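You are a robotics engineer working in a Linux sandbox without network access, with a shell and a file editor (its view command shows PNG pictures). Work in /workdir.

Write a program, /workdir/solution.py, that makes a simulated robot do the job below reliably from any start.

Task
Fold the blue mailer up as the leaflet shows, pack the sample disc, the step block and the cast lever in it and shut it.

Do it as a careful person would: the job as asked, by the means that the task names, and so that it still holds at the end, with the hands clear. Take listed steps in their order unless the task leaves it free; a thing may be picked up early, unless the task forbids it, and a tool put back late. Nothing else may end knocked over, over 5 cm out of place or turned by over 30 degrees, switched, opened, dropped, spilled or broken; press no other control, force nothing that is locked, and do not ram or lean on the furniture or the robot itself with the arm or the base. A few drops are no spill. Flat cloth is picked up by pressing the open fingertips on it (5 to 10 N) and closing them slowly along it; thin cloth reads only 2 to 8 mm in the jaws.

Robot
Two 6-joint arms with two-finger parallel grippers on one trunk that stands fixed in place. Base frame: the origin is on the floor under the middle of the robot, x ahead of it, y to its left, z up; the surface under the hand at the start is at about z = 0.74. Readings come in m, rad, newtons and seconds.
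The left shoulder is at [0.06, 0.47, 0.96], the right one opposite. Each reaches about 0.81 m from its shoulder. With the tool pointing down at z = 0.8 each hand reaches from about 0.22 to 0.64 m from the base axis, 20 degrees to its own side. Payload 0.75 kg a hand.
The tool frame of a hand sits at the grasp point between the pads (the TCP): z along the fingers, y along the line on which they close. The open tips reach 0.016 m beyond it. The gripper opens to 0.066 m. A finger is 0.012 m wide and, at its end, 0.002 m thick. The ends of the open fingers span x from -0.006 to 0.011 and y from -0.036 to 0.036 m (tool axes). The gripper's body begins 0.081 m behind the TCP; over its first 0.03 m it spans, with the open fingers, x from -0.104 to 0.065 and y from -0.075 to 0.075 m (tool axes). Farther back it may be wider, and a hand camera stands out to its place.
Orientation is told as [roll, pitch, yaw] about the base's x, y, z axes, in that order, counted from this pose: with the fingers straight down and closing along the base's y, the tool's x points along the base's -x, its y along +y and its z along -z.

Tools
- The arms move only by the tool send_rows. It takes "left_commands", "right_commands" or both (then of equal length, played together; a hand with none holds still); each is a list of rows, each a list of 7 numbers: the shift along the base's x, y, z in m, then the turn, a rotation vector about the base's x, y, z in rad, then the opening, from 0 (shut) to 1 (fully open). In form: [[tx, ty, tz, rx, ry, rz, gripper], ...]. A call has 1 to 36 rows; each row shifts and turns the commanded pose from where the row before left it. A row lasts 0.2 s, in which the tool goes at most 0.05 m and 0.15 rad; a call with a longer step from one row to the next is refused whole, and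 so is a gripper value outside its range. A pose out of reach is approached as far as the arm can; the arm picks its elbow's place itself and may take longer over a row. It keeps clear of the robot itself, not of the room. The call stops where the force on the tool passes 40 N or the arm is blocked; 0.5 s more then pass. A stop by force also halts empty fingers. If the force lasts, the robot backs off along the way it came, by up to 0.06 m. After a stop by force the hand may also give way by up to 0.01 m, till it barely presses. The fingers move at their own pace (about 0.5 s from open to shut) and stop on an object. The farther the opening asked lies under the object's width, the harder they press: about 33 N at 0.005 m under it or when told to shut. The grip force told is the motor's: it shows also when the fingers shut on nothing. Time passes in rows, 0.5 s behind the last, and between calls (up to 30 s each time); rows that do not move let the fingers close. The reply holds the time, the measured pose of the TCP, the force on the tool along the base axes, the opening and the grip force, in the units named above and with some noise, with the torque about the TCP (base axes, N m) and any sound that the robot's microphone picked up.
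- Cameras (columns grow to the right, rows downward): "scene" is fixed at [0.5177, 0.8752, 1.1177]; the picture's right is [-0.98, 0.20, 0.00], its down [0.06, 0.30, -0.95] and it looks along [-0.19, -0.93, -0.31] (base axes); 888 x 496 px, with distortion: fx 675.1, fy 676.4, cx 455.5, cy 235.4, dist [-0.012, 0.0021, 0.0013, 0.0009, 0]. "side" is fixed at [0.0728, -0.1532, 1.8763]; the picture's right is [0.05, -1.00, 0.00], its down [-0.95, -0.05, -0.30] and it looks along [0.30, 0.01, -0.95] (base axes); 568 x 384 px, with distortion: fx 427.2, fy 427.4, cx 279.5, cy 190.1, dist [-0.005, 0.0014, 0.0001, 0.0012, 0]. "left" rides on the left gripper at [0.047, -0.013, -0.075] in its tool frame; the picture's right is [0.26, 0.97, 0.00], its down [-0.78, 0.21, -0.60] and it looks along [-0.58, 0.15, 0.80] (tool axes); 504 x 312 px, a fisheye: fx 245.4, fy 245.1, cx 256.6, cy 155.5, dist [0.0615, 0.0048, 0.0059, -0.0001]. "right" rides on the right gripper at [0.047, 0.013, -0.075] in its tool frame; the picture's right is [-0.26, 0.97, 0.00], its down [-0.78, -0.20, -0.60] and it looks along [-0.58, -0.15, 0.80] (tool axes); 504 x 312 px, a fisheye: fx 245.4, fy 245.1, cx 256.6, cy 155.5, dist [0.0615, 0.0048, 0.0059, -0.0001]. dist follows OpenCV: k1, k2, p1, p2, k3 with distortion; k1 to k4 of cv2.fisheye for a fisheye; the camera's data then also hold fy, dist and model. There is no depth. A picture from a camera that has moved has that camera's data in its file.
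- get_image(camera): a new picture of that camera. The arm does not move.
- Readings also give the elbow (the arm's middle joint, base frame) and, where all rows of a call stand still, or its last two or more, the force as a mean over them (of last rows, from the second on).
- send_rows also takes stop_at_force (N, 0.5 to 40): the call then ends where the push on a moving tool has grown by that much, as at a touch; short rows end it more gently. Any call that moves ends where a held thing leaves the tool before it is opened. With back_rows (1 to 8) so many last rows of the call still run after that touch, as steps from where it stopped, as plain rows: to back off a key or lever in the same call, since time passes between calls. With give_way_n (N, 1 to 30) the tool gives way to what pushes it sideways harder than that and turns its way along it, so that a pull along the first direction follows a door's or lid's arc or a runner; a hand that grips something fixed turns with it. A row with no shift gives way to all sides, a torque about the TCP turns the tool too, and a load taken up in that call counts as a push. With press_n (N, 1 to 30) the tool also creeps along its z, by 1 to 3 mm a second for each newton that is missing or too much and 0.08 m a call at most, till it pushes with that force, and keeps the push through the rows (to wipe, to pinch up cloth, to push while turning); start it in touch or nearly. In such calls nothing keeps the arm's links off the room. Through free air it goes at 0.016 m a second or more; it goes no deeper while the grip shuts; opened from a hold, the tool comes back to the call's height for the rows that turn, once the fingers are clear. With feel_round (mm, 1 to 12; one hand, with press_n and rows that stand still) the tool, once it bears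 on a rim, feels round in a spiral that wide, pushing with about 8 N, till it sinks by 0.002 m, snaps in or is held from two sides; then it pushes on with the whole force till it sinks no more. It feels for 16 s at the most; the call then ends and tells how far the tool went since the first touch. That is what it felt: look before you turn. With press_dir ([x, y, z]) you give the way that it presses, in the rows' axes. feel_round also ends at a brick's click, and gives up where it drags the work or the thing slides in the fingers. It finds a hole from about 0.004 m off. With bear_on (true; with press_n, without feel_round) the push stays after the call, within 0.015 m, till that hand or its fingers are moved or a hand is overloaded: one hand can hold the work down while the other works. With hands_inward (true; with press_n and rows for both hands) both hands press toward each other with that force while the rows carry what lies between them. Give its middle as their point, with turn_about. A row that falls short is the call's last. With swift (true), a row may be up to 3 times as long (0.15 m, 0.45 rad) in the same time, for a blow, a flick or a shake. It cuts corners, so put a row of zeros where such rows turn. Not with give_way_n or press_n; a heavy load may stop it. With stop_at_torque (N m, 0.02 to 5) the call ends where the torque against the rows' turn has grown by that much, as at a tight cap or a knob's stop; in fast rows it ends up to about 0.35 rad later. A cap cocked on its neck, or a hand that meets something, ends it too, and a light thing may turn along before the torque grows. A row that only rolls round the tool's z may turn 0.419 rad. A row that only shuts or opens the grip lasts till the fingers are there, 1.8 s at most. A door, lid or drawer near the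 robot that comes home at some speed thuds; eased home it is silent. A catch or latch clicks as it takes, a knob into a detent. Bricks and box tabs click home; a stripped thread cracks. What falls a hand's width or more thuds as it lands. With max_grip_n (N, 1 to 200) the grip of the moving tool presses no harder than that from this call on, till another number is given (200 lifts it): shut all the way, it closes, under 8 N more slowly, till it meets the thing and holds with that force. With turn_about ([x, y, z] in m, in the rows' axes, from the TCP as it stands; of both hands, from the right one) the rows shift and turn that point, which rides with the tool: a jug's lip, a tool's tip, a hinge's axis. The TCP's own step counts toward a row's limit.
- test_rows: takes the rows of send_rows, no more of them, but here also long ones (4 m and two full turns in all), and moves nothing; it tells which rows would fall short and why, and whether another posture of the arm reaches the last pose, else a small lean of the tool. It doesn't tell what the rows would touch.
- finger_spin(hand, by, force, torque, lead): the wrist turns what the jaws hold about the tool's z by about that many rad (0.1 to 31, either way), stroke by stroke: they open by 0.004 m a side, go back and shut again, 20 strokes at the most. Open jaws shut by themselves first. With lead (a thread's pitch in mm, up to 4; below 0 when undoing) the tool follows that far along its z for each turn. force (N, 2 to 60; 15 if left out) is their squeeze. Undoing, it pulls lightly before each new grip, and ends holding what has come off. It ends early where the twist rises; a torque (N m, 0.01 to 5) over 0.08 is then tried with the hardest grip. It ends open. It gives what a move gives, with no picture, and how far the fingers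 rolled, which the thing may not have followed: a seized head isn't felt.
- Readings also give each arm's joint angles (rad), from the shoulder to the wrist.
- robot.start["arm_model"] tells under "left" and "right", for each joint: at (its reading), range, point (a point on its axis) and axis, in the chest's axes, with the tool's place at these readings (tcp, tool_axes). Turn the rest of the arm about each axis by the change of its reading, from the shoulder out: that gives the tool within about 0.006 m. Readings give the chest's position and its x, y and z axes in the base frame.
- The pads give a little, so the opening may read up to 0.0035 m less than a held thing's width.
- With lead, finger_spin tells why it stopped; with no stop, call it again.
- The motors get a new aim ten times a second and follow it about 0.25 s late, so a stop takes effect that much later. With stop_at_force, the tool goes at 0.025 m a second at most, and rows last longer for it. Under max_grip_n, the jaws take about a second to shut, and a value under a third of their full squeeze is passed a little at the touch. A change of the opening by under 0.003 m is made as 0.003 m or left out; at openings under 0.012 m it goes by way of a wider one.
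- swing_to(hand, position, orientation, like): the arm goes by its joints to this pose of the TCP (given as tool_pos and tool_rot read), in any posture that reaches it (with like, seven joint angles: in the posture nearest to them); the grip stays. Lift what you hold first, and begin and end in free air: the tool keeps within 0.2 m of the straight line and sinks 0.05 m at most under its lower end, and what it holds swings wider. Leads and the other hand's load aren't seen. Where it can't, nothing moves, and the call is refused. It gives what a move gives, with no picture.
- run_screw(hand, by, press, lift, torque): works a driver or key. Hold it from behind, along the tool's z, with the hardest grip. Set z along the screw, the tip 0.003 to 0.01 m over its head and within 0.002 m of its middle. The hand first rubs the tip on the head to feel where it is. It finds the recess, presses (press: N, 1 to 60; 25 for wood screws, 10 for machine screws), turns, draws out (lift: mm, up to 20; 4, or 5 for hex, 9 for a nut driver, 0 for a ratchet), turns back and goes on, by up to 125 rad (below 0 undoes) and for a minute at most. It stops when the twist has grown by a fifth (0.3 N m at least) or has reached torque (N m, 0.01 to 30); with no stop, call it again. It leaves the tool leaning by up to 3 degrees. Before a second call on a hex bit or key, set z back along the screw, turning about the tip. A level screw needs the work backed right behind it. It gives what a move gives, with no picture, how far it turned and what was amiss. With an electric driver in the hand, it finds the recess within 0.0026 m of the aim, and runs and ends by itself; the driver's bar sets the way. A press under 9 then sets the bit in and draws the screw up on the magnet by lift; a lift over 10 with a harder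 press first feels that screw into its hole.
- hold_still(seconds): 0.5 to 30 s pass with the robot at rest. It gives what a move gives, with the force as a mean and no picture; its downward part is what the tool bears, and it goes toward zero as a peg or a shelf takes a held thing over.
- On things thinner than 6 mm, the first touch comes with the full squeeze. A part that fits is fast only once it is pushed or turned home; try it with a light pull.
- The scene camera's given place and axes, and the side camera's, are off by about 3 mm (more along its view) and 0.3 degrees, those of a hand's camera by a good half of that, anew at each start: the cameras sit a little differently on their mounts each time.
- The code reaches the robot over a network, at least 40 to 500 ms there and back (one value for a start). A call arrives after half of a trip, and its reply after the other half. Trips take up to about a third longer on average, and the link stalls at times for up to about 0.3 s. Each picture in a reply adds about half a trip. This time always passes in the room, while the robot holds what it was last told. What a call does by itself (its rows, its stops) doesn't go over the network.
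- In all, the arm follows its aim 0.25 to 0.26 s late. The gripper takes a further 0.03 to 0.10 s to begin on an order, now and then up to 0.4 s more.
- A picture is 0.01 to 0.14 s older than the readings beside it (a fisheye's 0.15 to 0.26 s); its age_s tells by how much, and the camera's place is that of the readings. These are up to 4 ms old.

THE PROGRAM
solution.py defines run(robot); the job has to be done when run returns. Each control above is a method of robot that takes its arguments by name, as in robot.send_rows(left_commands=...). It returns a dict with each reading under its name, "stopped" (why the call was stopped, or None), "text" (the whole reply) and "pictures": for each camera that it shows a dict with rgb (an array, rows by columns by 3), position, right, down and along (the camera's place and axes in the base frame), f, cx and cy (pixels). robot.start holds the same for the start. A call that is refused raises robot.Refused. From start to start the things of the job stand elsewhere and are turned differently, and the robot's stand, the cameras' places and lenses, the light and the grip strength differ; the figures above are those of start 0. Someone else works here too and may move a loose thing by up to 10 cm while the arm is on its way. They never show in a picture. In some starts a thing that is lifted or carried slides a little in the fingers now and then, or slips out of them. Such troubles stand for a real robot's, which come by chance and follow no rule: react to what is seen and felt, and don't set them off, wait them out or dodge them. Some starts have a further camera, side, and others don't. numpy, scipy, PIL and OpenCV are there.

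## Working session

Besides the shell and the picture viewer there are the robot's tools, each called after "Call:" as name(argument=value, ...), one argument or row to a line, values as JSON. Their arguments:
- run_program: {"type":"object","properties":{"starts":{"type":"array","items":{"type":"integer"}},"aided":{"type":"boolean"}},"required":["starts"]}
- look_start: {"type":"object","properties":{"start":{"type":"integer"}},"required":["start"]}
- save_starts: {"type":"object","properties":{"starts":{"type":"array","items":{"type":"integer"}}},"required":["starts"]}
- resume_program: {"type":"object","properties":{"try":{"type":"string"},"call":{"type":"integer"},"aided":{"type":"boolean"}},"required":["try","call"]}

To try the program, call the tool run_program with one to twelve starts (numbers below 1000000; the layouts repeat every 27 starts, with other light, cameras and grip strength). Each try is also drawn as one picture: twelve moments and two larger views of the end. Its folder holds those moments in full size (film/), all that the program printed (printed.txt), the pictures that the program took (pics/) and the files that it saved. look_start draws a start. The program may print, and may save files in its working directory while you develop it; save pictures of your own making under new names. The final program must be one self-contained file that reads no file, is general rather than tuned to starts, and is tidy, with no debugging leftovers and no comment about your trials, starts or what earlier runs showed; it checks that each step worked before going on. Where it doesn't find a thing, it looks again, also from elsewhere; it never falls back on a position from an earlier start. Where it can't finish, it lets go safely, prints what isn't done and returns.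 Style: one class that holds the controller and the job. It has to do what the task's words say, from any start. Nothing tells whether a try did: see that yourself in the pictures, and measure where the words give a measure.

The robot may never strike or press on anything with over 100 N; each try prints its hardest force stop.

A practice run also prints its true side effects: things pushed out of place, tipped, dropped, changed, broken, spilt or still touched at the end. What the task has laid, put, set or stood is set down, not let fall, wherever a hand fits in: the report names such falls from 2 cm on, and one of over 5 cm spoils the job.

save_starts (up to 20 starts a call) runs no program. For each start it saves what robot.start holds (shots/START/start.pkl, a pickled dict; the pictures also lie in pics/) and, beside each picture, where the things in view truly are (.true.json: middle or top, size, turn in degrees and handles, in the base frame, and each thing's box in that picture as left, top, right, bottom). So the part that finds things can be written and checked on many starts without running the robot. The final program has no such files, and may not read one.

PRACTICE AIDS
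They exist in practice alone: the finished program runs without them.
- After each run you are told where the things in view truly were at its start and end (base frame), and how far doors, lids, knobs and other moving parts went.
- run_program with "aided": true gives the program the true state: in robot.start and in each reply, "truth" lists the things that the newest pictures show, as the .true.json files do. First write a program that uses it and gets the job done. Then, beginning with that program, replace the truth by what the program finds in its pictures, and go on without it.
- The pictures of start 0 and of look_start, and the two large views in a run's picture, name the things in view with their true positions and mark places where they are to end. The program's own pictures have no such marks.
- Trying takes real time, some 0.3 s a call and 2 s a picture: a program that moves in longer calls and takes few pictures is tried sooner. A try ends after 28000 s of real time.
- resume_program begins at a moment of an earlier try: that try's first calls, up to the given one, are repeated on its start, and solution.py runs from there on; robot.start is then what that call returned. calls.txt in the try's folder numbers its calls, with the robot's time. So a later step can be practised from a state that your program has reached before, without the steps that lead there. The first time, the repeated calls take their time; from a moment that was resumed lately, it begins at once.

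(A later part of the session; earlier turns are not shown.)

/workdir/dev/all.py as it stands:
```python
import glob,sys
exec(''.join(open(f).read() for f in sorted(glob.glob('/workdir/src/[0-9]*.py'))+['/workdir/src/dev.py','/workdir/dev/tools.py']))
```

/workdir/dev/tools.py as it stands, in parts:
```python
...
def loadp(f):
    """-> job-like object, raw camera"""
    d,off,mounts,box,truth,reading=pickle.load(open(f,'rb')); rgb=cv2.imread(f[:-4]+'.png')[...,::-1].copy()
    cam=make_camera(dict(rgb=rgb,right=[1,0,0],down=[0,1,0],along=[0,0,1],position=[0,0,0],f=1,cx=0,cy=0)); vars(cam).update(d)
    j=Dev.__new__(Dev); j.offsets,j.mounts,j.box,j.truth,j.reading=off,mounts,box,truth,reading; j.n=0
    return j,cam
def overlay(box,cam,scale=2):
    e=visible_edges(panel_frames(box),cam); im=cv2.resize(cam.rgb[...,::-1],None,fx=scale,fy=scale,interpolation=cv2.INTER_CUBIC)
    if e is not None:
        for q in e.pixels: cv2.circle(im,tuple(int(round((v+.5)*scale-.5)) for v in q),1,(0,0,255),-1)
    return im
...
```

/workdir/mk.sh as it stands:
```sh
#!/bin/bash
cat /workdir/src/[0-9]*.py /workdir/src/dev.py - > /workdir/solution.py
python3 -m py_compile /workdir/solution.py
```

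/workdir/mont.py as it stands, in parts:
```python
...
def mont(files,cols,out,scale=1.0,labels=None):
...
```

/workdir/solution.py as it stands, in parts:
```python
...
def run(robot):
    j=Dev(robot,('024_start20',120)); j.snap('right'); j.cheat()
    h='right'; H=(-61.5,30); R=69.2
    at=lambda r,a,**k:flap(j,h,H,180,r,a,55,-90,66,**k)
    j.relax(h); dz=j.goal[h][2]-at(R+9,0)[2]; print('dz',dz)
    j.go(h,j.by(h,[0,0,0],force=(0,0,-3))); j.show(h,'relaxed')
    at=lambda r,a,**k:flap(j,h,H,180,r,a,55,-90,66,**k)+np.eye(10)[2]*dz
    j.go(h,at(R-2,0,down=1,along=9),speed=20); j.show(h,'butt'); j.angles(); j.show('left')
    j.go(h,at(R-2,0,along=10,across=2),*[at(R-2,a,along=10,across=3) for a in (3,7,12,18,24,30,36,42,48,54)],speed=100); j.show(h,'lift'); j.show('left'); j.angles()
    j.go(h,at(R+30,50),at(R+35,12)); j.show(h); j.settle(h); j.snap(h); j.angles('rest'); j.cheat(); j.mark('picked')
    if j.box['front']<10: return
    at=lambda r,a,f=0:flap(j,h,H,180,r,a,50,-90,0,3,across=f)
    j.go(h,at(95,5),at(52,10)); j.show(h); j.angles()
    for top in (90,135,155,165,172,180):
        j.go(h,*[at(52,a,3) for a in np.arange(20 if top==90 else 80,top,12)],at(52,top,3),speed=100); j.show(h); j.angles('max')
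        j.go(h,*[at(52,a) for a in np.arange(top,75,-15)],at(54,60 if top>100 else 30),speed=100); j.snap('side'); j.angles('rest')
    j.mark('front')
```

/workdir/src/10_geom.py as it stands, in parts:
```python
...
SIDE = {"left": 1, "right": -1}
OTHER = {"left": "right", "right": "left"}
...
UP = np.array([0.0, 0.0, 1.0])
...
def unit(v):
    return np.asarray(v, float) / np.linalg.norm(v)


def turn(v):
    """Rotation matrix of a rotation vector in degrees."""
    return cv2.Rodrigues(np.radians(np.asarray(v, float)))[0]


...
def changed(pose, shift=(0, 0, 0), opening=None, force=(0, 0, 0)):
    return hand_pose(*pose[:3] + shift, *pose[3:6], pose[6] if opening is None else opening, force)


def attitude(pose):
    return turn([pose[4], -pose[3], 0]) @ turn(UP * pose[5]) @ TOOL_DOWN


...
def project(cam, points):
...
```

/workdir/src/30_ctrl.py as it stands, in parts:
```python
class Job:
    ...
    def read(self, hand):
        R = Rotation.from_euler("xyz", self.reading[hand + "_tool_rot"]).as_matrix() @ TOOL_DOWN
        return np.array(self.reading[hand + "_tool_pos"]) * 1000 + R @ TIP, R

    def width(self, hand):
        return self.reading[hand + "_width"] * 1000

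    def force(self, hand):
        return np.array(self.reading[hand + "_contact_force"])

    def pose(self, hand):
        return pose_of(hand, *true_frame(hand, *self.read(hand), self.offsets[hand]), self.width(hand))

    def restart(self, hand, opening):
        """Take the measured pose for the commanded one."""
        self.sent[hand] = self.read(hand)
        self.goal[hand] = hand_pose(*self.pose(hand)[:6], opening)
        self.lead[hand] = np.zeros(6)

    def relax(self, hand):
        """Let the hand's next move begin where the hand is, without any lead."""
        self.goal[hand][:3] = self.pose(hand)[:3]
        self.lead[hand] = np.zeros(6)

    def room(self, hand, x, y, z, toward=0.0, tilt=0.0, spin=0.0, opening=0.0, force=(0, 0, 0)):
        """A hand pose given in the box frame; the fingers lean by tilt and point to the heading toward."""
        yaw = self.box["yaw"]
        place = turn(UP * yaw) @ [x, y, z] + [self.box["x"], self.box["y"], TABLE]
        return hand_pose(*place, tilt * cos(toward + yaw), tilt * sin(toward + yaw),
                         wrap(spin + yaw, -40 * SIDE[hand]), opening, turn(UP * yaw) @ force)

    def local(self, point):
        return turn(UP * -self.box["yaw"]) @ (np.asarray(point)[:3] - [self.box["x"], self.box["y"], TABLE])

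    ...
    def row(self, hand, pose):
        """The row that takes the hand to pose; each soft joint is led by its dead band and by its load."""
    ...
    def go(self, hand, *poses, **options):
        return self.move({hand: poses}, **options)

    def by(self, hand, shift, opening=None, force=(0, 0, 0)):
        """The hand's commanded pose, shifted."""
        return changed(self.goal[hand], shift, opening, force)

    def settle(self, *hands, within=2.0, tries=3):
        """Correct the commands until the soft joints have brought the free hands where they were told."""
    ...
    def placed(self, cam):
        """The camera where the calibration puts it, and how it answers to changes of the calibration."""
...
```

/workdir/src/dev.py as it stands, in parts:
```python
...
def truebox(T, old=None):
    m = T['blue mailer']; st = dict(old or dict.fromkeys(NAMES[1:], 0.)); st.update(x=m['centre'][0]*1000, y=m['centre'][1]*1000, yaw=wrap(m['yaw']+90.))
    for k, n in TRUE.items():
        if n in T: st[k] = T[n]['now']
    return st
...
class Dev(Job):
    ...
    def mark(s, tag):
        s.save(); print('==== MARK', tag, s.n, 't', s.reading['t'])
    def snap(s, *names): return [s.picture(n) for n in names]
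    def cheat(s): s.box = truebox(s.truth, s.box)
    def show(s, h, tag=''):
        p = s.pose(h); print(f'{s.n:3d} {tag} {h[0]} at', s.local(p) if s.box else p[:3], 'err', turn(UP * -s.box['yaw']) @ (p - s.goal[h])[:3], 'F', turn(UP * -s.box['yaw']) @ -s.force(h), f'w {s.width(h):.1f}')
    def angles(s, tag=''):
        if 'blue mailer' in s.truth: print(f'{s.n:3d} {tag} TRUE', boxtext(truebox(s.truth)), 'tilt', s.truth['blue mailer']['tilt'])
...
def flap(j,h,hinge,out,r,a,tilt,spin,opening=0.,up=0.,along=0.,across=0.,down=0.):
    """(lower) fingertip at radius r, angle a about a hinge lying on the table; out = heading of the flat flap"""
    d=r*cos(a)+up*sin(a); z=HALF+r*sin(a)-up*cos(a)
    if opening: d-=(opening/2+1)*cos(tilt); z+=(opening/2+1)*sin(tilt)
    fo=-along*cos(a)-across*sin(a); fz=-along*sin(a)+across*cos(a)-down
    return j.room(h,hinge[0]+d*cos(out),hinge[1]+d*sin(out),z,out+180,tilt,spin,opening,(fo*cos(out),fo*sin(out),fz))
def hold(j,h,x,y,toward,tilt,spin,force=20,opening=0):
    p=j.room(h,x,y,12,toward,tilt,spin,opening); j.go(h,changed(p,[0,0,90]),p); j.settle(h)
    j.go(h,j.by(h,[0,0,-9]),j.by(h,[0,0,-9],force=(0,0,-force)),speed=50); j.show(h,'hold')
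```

```bash
cd /workdir; cat > /tmp/a.py <<'EOF'
exec(open('/workdir/dev/all.py').read())
ims=[]
for f in ('runs/025_start20/p121_right.pkl','runs/021_start20/p153_right.pkl'):
    j,cam=loadp(f); c=j.placed(cam); box=truebox(j.truth); im=overlay(box,c,3)
    p=j.pose('right'); R=attitude(p); w=j.width('right')
    for s in (1,-1):
        for x in (-6,6):
            for t in (0,2):
                q=p[:3]+R@[x,s*(w/2+t),0]; u=project(c,q[None])[0]; cv2.circle(im,tuple(int((v+.5)*3) for v in u),2,(0,255,0),-1)
    j.box=box; print(j.local(p[:3]+R@[0,w/2,0]),j.local(p[:3]+R@[0,-w/2,0]))
    ims.append(im[150:650,350:1250])
mont(ims,1,'v/a.png')
EOF
python3 /tmp/a.py
```

```text
[-100.7   29.8   56.1] [-137.6   30.1    2.8]
[-65.5  33.3  19.2] [-129.2   33.     2. ]
```

View /workdir/v/a.png

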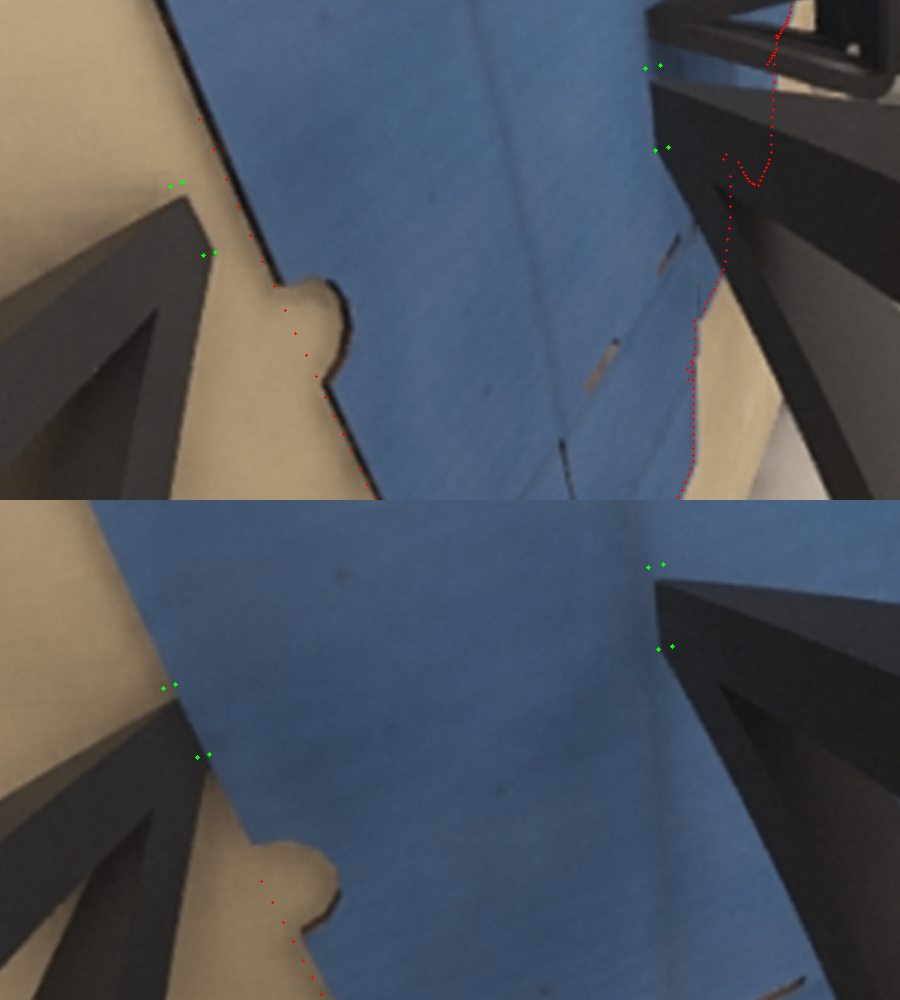

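```bash
cd /workdir; ./mk.sh <<'EOF'
def run(robot):
    j=Dev(robot,('024_start20',115)); j.snap('side'); j.cheat()
    h='right'; H=(-61.5,35); R=69.2
    for tilt,along,down,ov,gap in ((55,10,5,4,8),(35,10,5,4,8),(20,10,5,4,8),(35,8,6,6,8),(35,10,5,4,12),(35,10,5,4,4),(35,7,4,4,8),(20,8,6,6,12)):
        print('--',tilt,along,down,ov,gap); j.cheat()
        at=lambda r,a,**k:flap(j,h,H,180,r,a,tilt,-90,66,**k)
        p=at(R+gap,0,up=-7); j.go(h,changed(p,[0,0,15]),p); j.settle(h); j.go(h,at(R+gap,0,up=1.4,down=2),speed=40)
        j.relax(h); dz=j.goal[h][2]-at(R,0)[2]; j.show(h,'table %.1f'%dz)
        at=lambda r,a,**k:flap(j,h,H,180,r,a,tilt,-90,66,**k)+np.eye(10)[2]*dz
        j.go(h,j.by(h,[0,0,0],force=(0,0,-down)),at(R-ov,0,down=down,along=along),speed=20); j.show(h,'butt')
        j.go(h,at(R-ov,0,along=along,across=2),*[at(R-ov,a,along=along,across=3) for a in (3,6,10)],speed=100); j.show(h,'lift'); j.angles()
        j.go(h,at(R+8,8)); 
EOF
```

```text
(no output)
```

Call:
resume_program(
  try="024_start20",
  call=115,
  aided=true,
)

```text
start 20: the program ran to its end; ended at 235 s after 50 calls; force stops 5, the hardest at 40 N; side effects: none; picture: runs/026_start20/film.png
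truly, at the start (base frame, m): blue mailer middle [0.325, 0.051, 0.741], turned -93.0 degrees; sample disc middle [0.596, 0.25, 0.748], turned -76.0 degrees; blue mailer inside top [0.329, 0.051, 0.743], turned -93.0 degrees; step block middle [0.46, 0.274, 0.748], turned 102.0 degrees; cast lever middle [0.391, -0.224, 0.748], turned -147.0 degrees; blue mailer left inner wall middle [0.335, 0.259, 0.741], turned to 0.0 degrees (shut 90.0, open 0.0); blue mailer left wall top middle [0.333, 0.221, 0.741], turned to 0.0 degrees (shut 90.0, open 0.0); blue mailer left back ear middle [0.425, 0.168, 0.741], turned to 0.0 degrees (shut 90.0, open 0.0); blue mailer left outer wall middle [0.331, 0.184, 0.741], turned to 0.0 degrees (shut 90.0, open 0.0); blue mailer left lid wing middle [0.521, 0.154, 0.741], turned to 0.0 degrees (shut 90.0, open 0.0); blue mailer right outer wall middle [0.318, -0.082, 0.741], turned to 0.0 degrees (shut 90.0, open 0.0); blue mailer right front ear middle [0.224, -0.067, 0.741], turned to -0.0 degrees (shut 90.0, open 0.0); blue mailer right wall top middle [0.316, -0.12, 0.741], turned to 0.0 degrees (shut 90.0, open 0.0); blue mailer right inner wall middle [0.314, -0.157, 0.741], turned to 0.0 degrees (shut 90.0, open 0.0); blue mailer left front ear middle [0.236, 0.178, 0.741], turned to -0.0 degrees (shut 90.0, open 0.0); blue mailer right back ear middle [0.413, -0.076, 0.741], turned to 0.0 degrees (shut 90.0, open 0.0)
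truly, at the end (base frame, m): blue mailer middle [0.38, 0.079, 0.742], turned -12.0 degrees; sample disc middle [0.563, 0.426, 0.748], turned -76.0 degrees; blue mailer inside top [0.381, 0.083, 0.743], turned -12.0 degrees; step block middle [0.626, 0.34, 0.748], turned 100.0 degrees; cast lever middle [0.367, -0.402, 0.748], turned -148.0 degrees; blue mailer front wall middle [0.36, -0.014, 0.742], turned to -0.0 degrees (shut 90.0, open 0.0); blue mailer back wall middle [0.401, 0.173, 0.741], turned to 0.0 degrees (shut 90.0, open 0.0); blue mailer left front ear middle [0.24, 0.013, 0.742], turned to 0.1 degrees (shut 90.0, open 0.0); blue mailer right outer wall middle [0.51, 0.051, 0.742], turned to 0.0 degrees (shut 90.0, open 0.0); blue mailer left outer wall middle [0.25, 0.107, 0.742], turned to 0.0 degrees (shut 90.0, open 0.0); blue mailer right back ear middle [0.52, 0.146, 0.742], turned to 0.0 degrees (shut 90.0, open 0.0); blue mailer right front ear middle [0.48, -0.04, 0.742], turned to 0.1 degrees (shut 90.0, open 0.0); blue mailer left back ear middle [0.281, 0.198, 0.742], turned to 0.0 degrees (shut 90.0, open 0.0); blue mailer right wall top middle [0.547, 0.043, 0.742], turned to -0.3 degrees (shut 90.0, open 0.0); blue mailer left wall top middle [0.213, 0.115, 0.742], turned to -0.0 degrees (shut 90.0, open 0.0); blue mailer lid middle [0.421, 0.265, 0.741], turned to -0.0 degrees (shut 90.0, open 0.0)
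truly, parts that move: blue mailer left inner wall turns from 90 (shut) to 0 (open) degrees: 0 at the start, 0 to 0 on the way, 0 at the end; blue mailer left wall top turns from 90 (shut) to 0 (open) degrees: 0 at the start, 0 to 0 on the way, -0 at the end; blue mailer left back ear turns from 90 (shut) to 0 (open) degrees: 0 at the start, 0 to 0 on the way, 0 at the end; blue mailer left outer wall turns from 90 (shut) to 0 (open) degrees: 0 at the start, 0 to 0 on the way, 0 at the end; blue mailer left lid wing turns from 90 (shut) to 0 (open) degrees: 0 at the start, 0 to 0.1 on the way, 0.1 at the end; blue mailer right outer wall turns from 90 (shut) to 0 (open) degrees: 0 at the start, 0 to 0 on the way, 0 at the end; blue mailer right front ear turns from 90 (shut) to 0 (open) degrees: -0 at the start, -0 to 0.1 on the way, 0.1 at the end; blue mailer right wall top turns from 90 (shut) to 0 (open) degrees: 0 at the start, -0.3 to 0 on the way, -0.3 at the end
 commanded pose is now the measured one']
128 butt r at [-107.4   34.5   21.1] err [0. 0. 0.] F [ 1.7 -1.3 -2.9] w 65.8
129 lift r at [-82.8  47.4  37.9] err [15.1 12.4  5.1] F [-0.9  0.7  2.3] w 65.8
129  TRUE (378,42,85.0)  tilt 0
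-- 20 10 5 4 8
132 table 0.3 r at [-106.7   34.9   13.3] err [0. 0. 0.] F [  6.   -3.2 -12.3] w 66.0
133 butt r at [-87.4  46.3  13.2] err [ 7.4 11.3 -0.1] F [ 5.3 -0.7 -3.3] w 66.0
134 lift r at [-77.7  46.5  30.3] err [16.  11.5  5.7] F [-0.7  0.1  2.5] w 65.8
134  TRUE (378,55,81.0)  tilt 0
-- 35 8 6 6 8
137 table 0.4 r at [-111.7   33.7   21.3] err [0. 0. 0.] F [  6.  -5. -12.] w 65.2
   # 138 ['stopped in row 5 (right hand): the force on the tool passed its limit at 40 N (the readings are from after the stop); the commanded pose is now the measured one']
138 butt r at [-107.7   32.3   21.4] err [0. 0. 0.] F [-0.2 -0.3  0.1] w 65.8
139 lift r at [-85.7  44.3  37. ] err [10.2  9.3  4.8] F [-0.8  0.7  1.8] w 65.8
139  TRUE (378,56,81.0)  tilt 0
-- 35 10 5 4 12
143 table 0.7 r at [-116.1   34.6   21.6] err [0. 0. 0.] F [ 13.8  -5.4 -17.7] w 66.0
   # 144 ['stopped in row 6 (right hand): the force on the tool passed its limit at 40 N (the readings are from after the stop); the commanded pose is now the measured one']
144 butt r at [-113.1   33.4   21.6] err [0. 0. 0.] F [-0.6  0.9  0. ] w 65.8
145 lift r at [-84.9  45.9  37.7] err [12.9 10.9  4.8] F [-0.5 -0.8  2.2] w 65.8
145  TRUE (378,56,81.0)  tilt 0
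-- 35 10 5 4 4
149 table 0.5 r at [-106.3   34.8   21.4] err [0. 0. 0.] F [ 11.8  -3.8 -14. ] w 66.0
150 butt r at [-89.1  49.6  21.8] err [ 9.7 14.6  0.3] F [ 2.4 -1.  -2.1] w 65.6
151 lift r at [-83.2  45.7  39.3] err [14.6 10.7  6.5] F [-0.6 -0.5  2.2] w 65.8
151  TRUE (380,70,79.0)  tilt 0
-- 35 7 4 4 8
156 table 0.6 r at [-112.1   35.6   21.5] err [0. 0. 0.] F [  7.5  -1.5 -10. ] w 66.0
157 butt r at [-95.  44.  24.] err [3.8 9.  2.5] F [ 3.3 -1.2 -2.8] w 65.8
158 lift r at [-88.1  41.9  41.2] err [9.8 6.9 8.4] F [-1.4 -0.2  2.7] w 65.8
158  TRUE (380,77,78.0)  tilt 0
-- 20 8 6 6 12
162 table 0.3 r at [-109.3   33.8   13.3] err [0. 0. 0.] F [ 4.7 -1.  -7.5] w 66.0
   # 163 ['stopped in row 6 (right hand): the force on the tool passed its limit at 40 N (the readings are from after the stop); the commanded pose is now the measured one']
163 butt r at [-101.4   31.8   12.7] err [0. 0. 0.] F [-0.3 -0.3 -3.2] w 65.8
164 lift r at [-81.1  42.3  29.4] err [10.7  7.3  5.1] F [-0.9 -0.5  1.9] w 65.8
164  TRUE (380,79,78.0)  tilt 0
```

```bash
cd /workdir; python3 - <<'EOF'
c=open('src/30_ctrl.py').read()
a=c.index('    def relax(self'); b=c.index('    def room(self, hand')
c=c[:a]+'''    def assume(self, hand, force):
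        """After a press, go on from where the hand is, as if it pushed with this force."""
        self.restart(hand, self.goal[hand][6])
        for _ in range(2):
            self.row(hand, self.by(hand, (0, 0, 0), force=force))

'''+c[b:]
open('src/30_ctrl.py','w').write(c)
EOF
./mk.sh <<'EOF'
def run(robot):
    j=Dev(robot,('024_start20',115)); j.snap('side'); j.cheat()
    h='right'; H=(-61.5,35); R=69.2
    for tilt,pn,ov,gap,along in ((55,3,16,8,10),(35,3,16,8,10),(20,3,16,8,10),(35,5,20,8,12),(35,3,16,12,10),(35,3,16,4,10),(35,2,12,8,8)):
        print('--',tilt,pn,ov,gap); j.cheat()
        at=lambda r,a,**k:flap(j,h,H,180,r,a,tilt,-90,66,**k)
        p=at(R+gap,0,up=-4); j.go(h,changed(p,[0,0,15]),p); j.settle(h)
        j.go(h,j.goal[h],rest=4,press_n=pn,press_dir=[0,0,-1]); j.show(h,'table')
        if not j.go(h,at(R-ov,0,up=-4),speed=15,press_n=pn,press_dir=[0,0,-1]): break
        j.show(h,'butt')
        j.assume(h,at(R,0,along=along,down=pn)[7:]); d=j.goal[h]-at(R,0); d[3:]=0; print('   d',j.local(d+j.room(h,0,0,0)))
        j.go(h,at(R,0,along=along,across=2)+d,*[at(R,a,along=along,across=3)+d for a in (3,6,10)],speed=100); j.show(h,'lift'); j.angles()
        j.go(h,at(R+12,8)); j.show(h,'free')
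EOF
```

```text
(no output)
```

Call:
resume_program(
  try="024_start20",
  call=115,
  aided=true,
)

```text
start 20: the program ran to its end; ended at 243 s after 52 calls; force stops 2, the hardest at 40 N; side effects: labbox is still touched; picture: runs/027_start20/film.png
truly, at the start (base frame, m): blue mailer middle [0.325, 0.051, 0.741], turned -93.0 degrees; sample disc middle [0.596, 0.25, 0.748], turned -76.0 degrees; blue mailer inside top [0.329, 0.051, 0.743], turned -93.0 degrees; step block middle [0.46, 0.274, 0.748], turned 102.0 degrees; cast lever middle [0.391, -0.224, 0.748], turned -147.0 degrees; blue mailer left inner wall middle [0.335, 0.259, 0.741], turned to 0.0 degrees (shut 90.0, open 0.0); blue mailer left wall top middle [0.333, 0.221, 0.741], turned to 0.0 degrees (shut 90.0, open 0.0); blue mailer left back ear middle [0.425, 0.168, 0.741], turned to 0.0 degrees (shut 90.0, open 0.0); blue mailer left outer wall middle [0.331, 0.184, 0.741], turned to 0.0 degrees (shut 90.0, open 0.0); blue mailer left lid wing middle [0.521, 0.154, 0.741], turned to 0.0 degrees (shut 90.0, open 0.0); blue mailer right outer wall middle [0.318, -0.082, 0.741], turned to 0.0 degrees (shut 90.0, open 0.0); blue mailer right front ear middle [0.224, -0.067, 0.741], turned to -0.0 degrees (shut 90.0, open 0.0); blue mailer right wall top middle [0.316, -0.12, 0.741], turned to 0.0 degrees (shut 90.0, open 0.0); blue mailer right inner wall middle [0.314, -0.157, 0.741], turned to 0.0 degrees (shut 90.0, open 0.0); blue mailer left front ear middle [0.236, 0.178, 0.741], turned to -0.0 degrees (shut 90.0, open 0.0); blue mailer right back ear middle [0.413, -0.076, 0.741], turned to 0.0 degrees (shut 90.0, open 0.0)
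truly, at the end (base frame, m): blue mailer middle [0.388, 0.081, 0.741], turned -8.0 degrees; sample disc middle [0.563, 0.426, 0.748], turned -76.0 degrees; blue mailer inside top [0.389, 0.085, 0.743], turned -8.0 degrees; step block middle [0.626, 0.34, 0.748], turned 100.0 degrees; cast lever middle [0.367, -0.402, 0.748], turned -148.0 degrees; blue mailer front wall middle [0.374, -0.013, 0.742], turned to 0.1 degrees (shut 90.0, open 0.0); blue mailer back wall middle [0.401, 0.176, 0.742], turned to 0.0 degrees (shut 90.0, open 0.0); blue mailer left front ear middle [0.253, 0.005, 0.742], turned to 0.1 degrees (shut 90.0, open 0.0); blue mailer right outer wall middle [0.52, 0.063, 0.742], turned to 0.0 degrees (shut 90.0, open 0.0); blue mailer left outer wall middle [0.256, 0.1, 0.742], turned to 0.0 degrees (shut 90.0, open 0.0); blue mailer right back ear middle [0.523, 0.158, 0.742], turned to 0.1 degrees (shut 90.0, open 0.0); blue mailer right front ear middle [0.496, -0.03, 0.742], turned to 0.2 degrees (shut 90.0, open 0.0); blue mailer left back ear middle [0.28, 0.192, 0.742], turned to 0.2 degrees (shut 90.0, open 0.0); blue mailer right wall top middle [0.557, 0.057, 0.742], turned to -0.3 degrees (shut 90.0, open 0.0); blue mailer left wall top middle [0.219, 0.105, 0.742], turned to 0.0 degrees (shut 90.0, open 0.0); blue mailer lid middle [0.415, 0.27, 0.741], turned to -0.0 degrees (shut 90.0, open 0.0)
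truly, parts that move: blue mailer left inner wall turns from 90 (shut) to 0 (open) degrees: 0 at the start, 0 to 0 on the way, 0 at the end; blue mailer left wall top turns from 90 (shut) to 0 (open) degrees: 0 at the start, 0 to 0 on the way, 0 at the end; blue mailer left back ear turns from 90 (shut) to 0 (open) degrees: 0 at the start, 0 to 0.2 on the way, 0.2 at the end; blue mailer left outer wall turns from 90 (shut) to 0 (open) degrees: 0 at the start, 0 to 0.4 on the way, 0 at the end; blue mailer left lid wing turns from 90 (shut) to 0 (open) degrees: 0 at the start, 0 to 0 on the way, 0 at the end; blue mailer right outer wall turns from 90 (shut) to 0 (open) degrees: 0 at the start, 0 to 0.1 on the way, 0 at the end; blue mailer right front ear turns from 90 (shut) to 0 (open) degrees: -0 at the start, -0 to 0.2 on the way, 0.2 at the end; blue mailer right wall top turns from 90 (shut) to 0 (open) degrees: 0 at the start, -0.3 to 0 on the way, -0.3 at the end
 -4.4 -10.2] w 66.0
128 butt r at [-86.2  32.4  21.3] err [ 0.6 -2.6 -3.6] F [ 3.1 -1.  -5.1] w 65.2
   d [16.6 -2.6  0.4]
129 lift r at [-83.7  34.4  28.9] err [ 1.5  2.  -4.5] F [-0.4  0.6  2.3] w 65.8
129  TRUE (381,63,84.0)  tilt 0
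130 free r at [-125.8   26.3   20.5] err [-11.8  -8.7 -11.7] F [-3.4  2.   1. ] w 65.6
-- 20 3 16 8
135 table r at [-105.6   34.9   13.4] err [ 1.2 -0.1 -3.7] F [ 0.1 -0.5 -3.3] w 65.8
136 butt r at [-83.5  34.5  16.1] err [-0.8 -0.5 -0.9] F [ 2.8 -1.5 -4.2] w 65.8
   d [15.2 -0.5  3.1]
137 lift r at [-78.6  37.   23.4] err [ 3.9  2.5 -4.7] F [-0.1 -0.2  2.9] w 65.8
137  TRUE (382,67,84.0)  tilt 0
138 free r at [-120.9   26.2   12.1] err [-11.   -8.8 -12.2] F [-3.8  2.1  2.7] w 65.6
-- 35 5 20 8
143 table r at [-108.6   35.5   21.9] err [ 2.2  0.5 -3. ] F [ 11.2  -5.6 -13.6] w 66.0
144 butt r at [-86.5  32.3  24. ] err [-3.6 -2.7 -0.9] F [ 6.2 -1.9 -6.3] w 65.8
   d [16.4 -2.7  3.1]
145 lift r at [-79.5  37.1  35.3] err [ 5.9  4.8 -0.8] F [-0.3  0.2  1.7] w 65.8
145  TRUE (384,69,84.0)  tilt 0
146 free r at [-125.4   25.    20.6] err [-11.4 -10.  -11.6] F [-3.3  1.6  1.7] w 65.8
-- 35 3 16 12
151 table r at [-112.8   33.    23.9] err [ 2.  -2.  -1.1] F [ 1.2 -0.8 -1.8] w 65.8
152 butt r at [-87.8  31.4  24.1] err [-1.  -3.6 -0.8] F [ 6.5 -3.5 -9.1] w 65.6
   d [15.  -3.6  3.2]
153 lift r at [-84.3  34.5  30.9] err [ 2.4  3.1 -5.3] F [0.  0.  2.5] w 65.8
153  TRUE (384,70,84.0)  tilt 0
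154 free r at [-123.1   25.6   20.7] err [ -9.   -9.4 -11.5] F [-4.   1.8  2.2] w 65.6
-- 35 3 16 4
   # 155 ['stopped in row 2 (right hand): the force on the tool passed its limit at 40 N (the readings are from after the stop); the commanded pose is now the measured one']
156 table r at [-116.3   24.9   21. ] err [0.9 0.  0.3] F [ 2.  -0.9 -4.1] w 66.0
157 butt r at [-92.   28.3  23.1] err [-5.1 -6.7 -1.8] F [ 6.7 -2.4 -3.6] w 66.0
   d [10.9 -6.7  2.2]
158 lift r at [-83.4  34.8  34.4] err [ 7.5  6.4 -0.7] F [-0.2 -0.   2.7] w 65.8
158  TRUE (388,80,82.0)  tilt 0
159 free r at [-123.2   28.8   21.1] err [ -9.1  -6.2 -11.1] F [-2.4  2.8  1.4] w 65.8
-- 35 2 12 8
164 table r at [-108.7   36.2   24.7] err [ 2.1  1.2 -0.2] F [ 1.   0.8 -0.6] w 65.8
165 butt r at [-92.8  34.9  26.3] err [-2.  -0.1  1.4] F [ 2.3 -2.9 -1.3] w 65.8
   d [10.  -0.1  5.4]
166 lift r at [-88.   36.6  36.7] err [ 3.7  1.8 -1.6] F [-1.  -0.   2.2] w 65.8
166  TRUE (388,81,82.0)  tilt 0
167 free r at [-120.7   26.6   20.9] err [ -6.6  -8.4 -11.3] F [-3.4  2.2  1.8] w 65.6
```

```bash
cd /workdir; cat runs/027*/printed.txt | cut -c1-150 | head -24
```

```text
resumed; hands differ by [0.1 0.  0.1] [ 0.2 -0.1 -0.2]
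-- 55 3 16 8
121 table r at [-118.5   34.3   30.1] err [ 0.7 -0.7 -3.2] F [ 1.5 -0.4 -3.8] w 65.6
122 butt r at [-107.    33.1   29.9] err [-11.8  -1.9  -3.4] F [17.5 -7.8 -8.1] w 66.0
   d [ 4.2 -1.9  0.6]
   # 123 ['stopped in row 3 (left hand): the force on the tool passed its limit at 40 N (the readings are from after the stop); the commanded pose is 
123 lift r at [-105.9   32.5   29.8] err [0. 0. 0.] F [-0.9  0.4 -0.3] w 65.4
123  TRUE (380,46,85.0)  tilt 0
124 free r at [-122.6   35.6   38.1] err [-0.2  0.6 -2.5] F [-1.2  1.7  3.1] w 65.8
-- 35 3 16 8
127 table r at [-109.3   33.9   21.3] err [ 1.5 -1.1 -3.6] F [  8.   -4.4 -10.2] w 66.0
128 butt r at [-86.2  32.4  21.3] err [ 0.6 -2.6 -3.6] F [ 3.1 -1.  -5.1] w 65.2
   d [16.6 -2.6  0.4]
129 lift r at [-83.7  34.4  28.9] err [ 1.5  2.  -4.5] F [-0.4  0.6  2.3] w 65.8
129  TRUE (381,63,84.0)  tilt 0
130 free r at [-125.8   26.3   20.5] err [-11.8  -8.7 -11.7] F [-3.4  2.   1. ] w 65.6
-- 20 3 16 8
135 table r at [-105.6   34.9   13.4] err [ 1.2 -0.1 -3.7] F [ 0.1 -0.5 -3.3] w 65.8
136 butt r at [-83.5  34.5  16.1] err [-0.8 -0.5 -0.9] F [ 2.8 -1.5 -4.2] w 65.8
   d [15.2 -0.5  3.1]
137 lift r at [-78.6  37.   23.4] err [ 3.9  2.5 -4.7] F [-0.1 -0.2  2.9] w 65.8
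137  TRUE (382,67,84.0)  tilt 0
138 free r at [-120.9   26.2   12.1] err [-11.   -8.8 -12.2] F [-3.8  2.1  2.7] w 65.6
-- 35 5 20 8
```

```bash
cd /workdir; ./mk.sh <<'EOF'
def run(robot):
    j=Dev(robot,('024_start20',115)); j.snap('side'); j.cheat()
    j.go('left',j.by('left',[0,0,0],force=(0,0,-13)))
    h='right'; H=(-61.5,30); R=69.2
    for tilt,down,ft,gap,along in ((55,4,9,6,8),(35,4,9,6,8),(20,4,9,6,8),(35,4,12,10,8),(35,2,7,6,8),(35,4,9,3,8),(20,4,12,10,8)):
        print('--',tilt,down,ft,gap); j.cheat()
        at=lambda r,a,**k:flap(j,h,H,180,r,a,tilt,-90,66,**k)
        p=at(R+gap,0,up=-5); j.go(h,changed(p,[0,0,15]),p); j.settle(h)
        j.go(h,j.by(h,[0,0,-6]),speed=30); j.show(h,'table')
        j.goal[h][:3]=j.pose(h)[:3]; j.lead[h]*=0; d=j.goal[h]-at(R+gap,0); d[3:]=0; d[:2]=0
        t=unit(np.cross(UP,j.goal[h][:3]-[60,470*SIDE[h],0])); n=turn(UP*j.box['yaw'])[:,0]; t*=np.sign(t@n); s=(gap+3)/(t@n)
        if not j.go(h,j.by(h,[0,0,0],force=(0,0,-down)),j.by(h,t*s,force=t*ft-UP*down),speed=25): break
        j.show(h,'slid'); j.goal[h][:3]=j.pose(h)[:3]; d=j.goal[h]-at(R,0); d[3:]=0; print('   d',j.local(d+j.room(h,0,0,0)))
        if not j.go(h,at(R-1,0,along=along,down=3)+d,at(R-1,0,along=along,across=2)+d,*[at(R-1,a,along=along,across=3)+d for a in (3,6,10)],speed=100): break
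        j.show(h,'lift'); j.angles()
        j.go(h,at(R+12,8)); j.show('left')
EOF
```

```text
(no output)
```

Call:
resume_program(
  try="024_start20",
  call=115,
  aided=true,
)

```text
start 20: the program ran to its end; ended at 233 s after 47 calls; force stops 0; side effects: labbox is still touched; picture: runs/028_start20/film.png
truly, at the start (base frame, m): blue mailer middle [0.325, 0.051, 0.741], turned -93.0 degrees; sample disc middle [0.596, 0.25, 0.748], turned -76.0 degrees; blue mailer inside top [0.329, 0.051, 0.743], turned -93.0 degrees; step block middle [0.46, 0.274, 0.748], turned 102.0 degrees; cast lever middle [0.391, -0.224, 0.748], turned -147.0 degrees; blue mailer left inner wall middle [0.335, 0.259, 0.741], turned to 0.0 degrees (shut 90.0, open 0.0); blue mailer left wall top middle [0.333, 0.221, 0.741], turned to 0.0 degrees (shut 90.0, open 0.0); blue mailer left back ear middle [0.425, 0.168, 0.741], turned to 0.0 degrees (shut 90.0, open 0.0); blue mailer left outer wall middle [0.331, 0.184, 0.741], turned to 0.0 degrees (shut 90.0, open 0.0); blue mailer left lid wing middle [0.521, 0.154, 0.741], turned to 0.0 degrees (shut 90.0, open 0.0); blue mailer right outer wall middle [0.318, -0.082, 0.741], turned to 0.0 degrees (shut 90.0, open 0.0); blue mailer right front ear middle [0.224, -0.067, 0.741], turned to -0.0 degrees (shut 90.0, open 0.0); blue mailer right wall top middle [0.316, -0.12, 0.741], turned to 0.0 degrees (shut 90.0, open 0.0); blue mailer right inner wall middle [0.314, -0.157, 0.741], turned to 0.0 degrees (shut 90.0, open 0.0); blue mailer left front ear middle [0.236, 0.178, 0.741], turned to -0.0 degrees (shut 90.0, open 0.0); blue mailer right back ear middle [0.413, -0.076, 0.741], turned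 to 0.0 degrees (shut 90.0, open 0.0)
truly, at the end (base frame, m): blue mailer middle [0.378, 0.057, 0.741], turned -20.0 degrees; sample disc middle [0.563, 0.426, 0.748], turned -76.0 degrees; blue mailer inside top [0.379, 0.06, 0.743], turned -20.0 degrees; step block middle [0.626, 0.34, 0.748], turned 100.0 degrees; cast lever middle [0.367, -0.402, 0.748], turned -148.0 degrees; blue mailer front wall middle [0.346, -0.034, 0.742], turned to 0.8 degrees (shut 90.0, open 0.0); blue mailer back wall middle [0.41, 0.147, 0.741], turned to 0.0 degrees (shut 90.0, open 0.0); blue mailer left front ear middle [0.231, 0.008, 0.742], turned to 0.1 degrees (shut 90.0, open 0.0); blue mailer right back ear middle [0.525, 0.105, 0.742], turned to 0.1 degrees (shut 90.0, open 0.0); blue mailer right outer wall middle [0.503, 0.012, 0.742], turned to 0.0 degrees (shut 90.0, open 0.0); blue mailer right front ear middle [0.462, -0.073, 0.742], turned to 0.4 degrees (shut 90.0, open 0.0); blue mailer left back ear middle [0.294, 0.187, 0.742], turned to 0.2 degrees (shut 90.0, open 0.0); blue mailer left outer wall middle [0.252, 0.101, 0.742], turned to 0.1 degrees (shut 90.0, open 0.0); blue mailer lid middle [0.441, 0.236, 0.742], turned to -0.0 degrees (shut 90.0, open 0.0); blue mailer right wall top middle [0.539, 0.0, 0.742], turned to -0.3 degrees (shut 90.0, open 0.0); blue mailer left wall top middle [0.217, 0.114, 0.742], turned to -0.0 degrees (shut 90.0, open 0.0)
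truly, parts that move: blue mailer left inner wall turns from 90 (shut) to 0 (open) degrees: 0 at the start, 0 to 0 on the way, -0 at the end; blue mailer left wall top turns from 90 (shut) to 0 (open) degrees: 0 at the start, 0 to 0 on the way, -0 at the end; blue mailer left back ear turns from 90 (shut) to 0 (open) degrees: 0 at the start, 0 to 0.2 on the way, 0.2 at the end; blue mailer left outer wall turns from 90 (shut) to 0 (open) degrees: 0 at the start, 0 to 0.1 on the way, 0.1 at the end; blue mailer left lid wing turns from 90 (shut) to 0 (open) degrees: 0 at the start, 0 to 0 on the way, 0 at the end; blue mailer right outer wall turns from 90 (shut) to 0 (open) degrees: 0 at the start, 0 to 0.1 on the way, 0 at the end; blue mailer right front ear turns from 90 (shut) to 0 (open) degrees: -0 at the start, -0 to 0.4 on the way, 0.4 at the end; blue mailer right wall top turns from 90 (shut) to 0 (open) degrees: 0 at the start, -0.3 to 0 on the way, -0.3 at the end
 err [ 1.1  0.5 -3. ] F [4.5 2.  4.5] w 66.0
124  TRUE (378,44,84.0) front=7 tilt 0
125  l at [37.5 -1.7  1.8] err [ 1.5 -1.8 -1.2] F [ -0.8  -1.  -16.3] w 0.0
-- 35 4 9 6
127 table r at [-109.    30.3   21.4] err [-0.1  0.3  1.5] F [ 7.2 -3.1 -7.5] w 66.0
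128 slid r at [-99.2  55.7  21.1] err [ 0.7  8.5 -0.3] F [ 6.4  4.4 -7.5] w 66.0
   d [ 3.6 25.7  0.2]
129 lift r at [-95.9  55.3  29.3] err [ 1.3 -0.5 -3.7] F [ 7.9 -0.6  3.4] w 66.0
129  TRUE (379,47,82.0) front=5 tilt 0
130  l at [38.  -2.   1.9] err [ 4.  -2.5 -1.1] F [ -2.9  -0.9 -18.7] w 0.0
-- 20 4 9 6
134 table r at [-105.3   30.    13.6] err [-0.5 -0.   1.6] F [ 0.8  0.5 -1.6] w 65.8
135 slid r at [-97.9  55.7  13.3] err [-1.6  6.8 -0.3] F [ 4.9  6.4 -6.4] w 66.0
   d [ 0.9 25.7  0.3]
136 lift r at [-95.9  56.5  22.3] err [-0.1  0.8 -2.8] F [ 8.2 -0.4  4.5] w 66.0
136  TRUE (379,48,82.0) front=8 tilt 0
137  l at [35.3 -0.6  2. ] err [ 4.5 -2.8 -1. ] F [ -4.3  -2.  -18.2] w 0.0
-- 35 4 12 10
141 table r at [-112.    31.9   21.5] err [0.9 1.9 1.6] F [ 7.  -2.9 -8.1] w 66.0
142 slid r at [-93.6  87.8  21.3] err [ 5.3 28.6 -0.1] F [ 6.4  2.8 -7. ] w 66.0
   d [ 9.2 57.8  0.4]
143 lift r at [-82.   92.9  39.9] err [9.6 5.  6.7] F [-1.   0.3  1.8] w 65.8
143  TRUE (379,52,77.0)  tilt 0
144  l at [37.7 -3.   2. ] err [ 7.9 -5.1 -1. ] F [ -5.2  -2.4 -20.6] w 0.0
-- 35 2 7 6
149 table r at [-109.    28.4   21.5] err [-0.2 -1.6  1.6] F [ 4.2 -2.1 -6.9] w 65.6
150 slid r at [-101.2   62.8   21.6] err [-1.2  8.7  0.1] F [ 5.2  4.5 -4.7] w 66.0
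   d [ 1.7 32.8  0.7]
151 lift r at [-89.4  66.1  41.2] err [9.8 3.3 7.7] F [-0.8  0.4  1.1] w 65.8
151  TRUE (379,53,77.0)  tilt 0
152  l at [34.3 -0.9  2. ] err [ 8.7 -4.7 -1. ] F [ -5.1  -2.5 -19.2] w 0.0
-- 35 4 9 3
154 table r at [-104.2   28.8   21.4] err [ 1.7 -1.2  1.5] F [ 6.3 -2.4 -7.6] w 66.0
155 slid r at [-98.8  55.4  21.4] err [-0.6  9.3  0.1] F [ 6.5  3.9 -4.8] w 66.0
   d [ 4.  25.4  0.5]
156 lift r at [-88.9  57.5  37.4] err [7.9 2.1 4.1] F [-0.3  0.3  1. ] w 65.8
156  TRUE (380,56,75.0)  tilt 0
157  l at [35.  -2.3  2.1] err [10.3 -5.9 -0.9] F [ -4.7  -2.9 -19.1] w 0.0
-- 20 4 12 10
159 table r at [-109.5   28.5   13. ] err [-0.7 -1.5  1. ] F [ 3.  -2.3 -2.3] w 66.0
160 slid r at [-94.2  99.5  13.2] err [ 2.3 27.6  0.1] F [ 8.1  3.8 -9.4] w 66.0
   d [ 4.5 69.5  0.1]
161 lift r at [-82.6 101.8  31.2] err [9.6 2.3 6.2] F [-0.4  0.2  2.1] w 65.8
161  TRUE (378,57,70.0)  tilt 0
162  l at [31.7 -1.   2.1] err [10.3 -5.6 -0.9] F [ -5.2  -2.4 -19.6] w 0.0
```

```bash
cd /workdir; cat runs/028*/printed.txt | cut -c1-150 | head -14
```

```text
resumed; hands differ by [0.1 0.  0.1] [ 0.2 -0.1 -0.2]
-- 55 4 9 6
122 table r at [-117.    29.5   29.8] err [ 0.2 -0.5  1.6] F [  9.3  -4.8 -11. ] w 65.0
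123 slid r at [-109.2   48.3   30. ] err [-1.2  3.2  0.2] F [ 7.7  6.4 -6.5] w 65.6
   d [ 2.  18.3  0.8]
124 lift r at [-106.    48.8   38.9] err [ 1.1  0.5 -3. ] F [4.5 2.  4.5] w 66.0
124  TRUE (378,44,84.0) front=7 tilt 0
125  l at [37.5 -1.7  1.8] err [ 1.5 -1.8 -1.2] F [ -0.8  -1.  -16.3] w 0.0
-- 35 4 9 6
127 table r at [-109.    30.3   21.4] err [-0.1  0.3  1.5] F [ 7.2 -3.1 -7.5] w 66.0
128 slid r at [-99.2  55.7  21.1] err [ 0.7  8.5 -0.3] F [ 6.4  4.4 -7.5] w 66.0
   d [ 3.6 25.7  0.2]
129 lift r at [-95.9  55.3  29.3] err [ 1.3 -0.5 -3.7] F [ 7.9 -0.6  3.4] w 66.0
129  TRUE (379,47,82.0) front=5 tilt 0
```

```bash
cd /workdir; cat >> src/dev.py <<'EOF'
def pick(j,h,H,out,R,spin,tilt=35,gap=5,along=11,across=5,top=54):
    at=lambda r,a,**k:flap(j,h,H,out,r,a,tilt,spin,66,**k)
    p=at(R+gap,0,up=-5); j.go(h,changed(p,[0,0,60]),p); j.settle(h)
    j.go(h,j.by(h,[0,0,-6]),speed=30); j.show(h,'table')
    j.goal[h][:3]=j.pose(h)[:3]; j.lead[h]*=0
    t=unit(np.cross(UP,j.goal[h][:3]-[60,470*SIDE[h],0])); n=-turn(UP*(j.box['yaw']+out))[:,0]; t*=np.sign(t@n); s=(gap+2)/(t@n)
    if not j.go(h,j.by(h,[0,0,0],force=(0,0,-4)),j.by(h,t*s,force=t*7-UP*4),speed=25): return
    j.show(h,'slid'); j.goal[h][:3]=j.pose(h)[:3]; d=j.goal[h]-at(R,0); d[3:]=0; print('   d',j.local(d+j.room(h,0,0,0)))
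    if not j.go(h,at(R-1,0,along=along,down=3)+d,at(R-1,0,along=along,across=2)+d,*[at(R-1,a,along=along,across=min(across,2+a*.3))+d for a in (3,7,12,*range(18,top+1,6))],speed=100): return
    j.show(h,'lift'); j.angles(); j.show(OTHER[h])
    j.go(h,at(R+25,top-8)+d,at(R+35,12)+d); j.settle(h); j.snap(h); j.angles('rest'); j.cheat()
EOF
./mk.sh <<'EOF'
def run(robot):
    j=Dev(robot,('018_start20',110)); j.cheat()
    hold(j,'left',20,35,180,35,-90,13)
    h='right'; H=(-61.5,22)
    pick(j,h,H,180,69.2,-90); j.mark('picked')
    if j.box['front']<10: return
    H=(-61.5,35)
    at=lambda r,a,f=0:flap(j,h,H,180,r,a,50,-90,0,3,across=f)
    j.go(h,at(95,5),at(52,10)); j.show(h); j.angles()
    for top in (90,135,155,165,172,180):
        j.go(h,*[at(52,a,7) for a in np.arange(20 if top==90 else 80,top,12)],at(52,top,7),speed=100); j.show(h); j.angles('max')
        j.go(h,*[at(52,a) for a in np.arange(top,75,-15)],at(54,60 if top>100 else 30),speed=100); j.snap('side'); j.angles('rest')
    j.mark('front')
EOF
```

```text
(no output)
```

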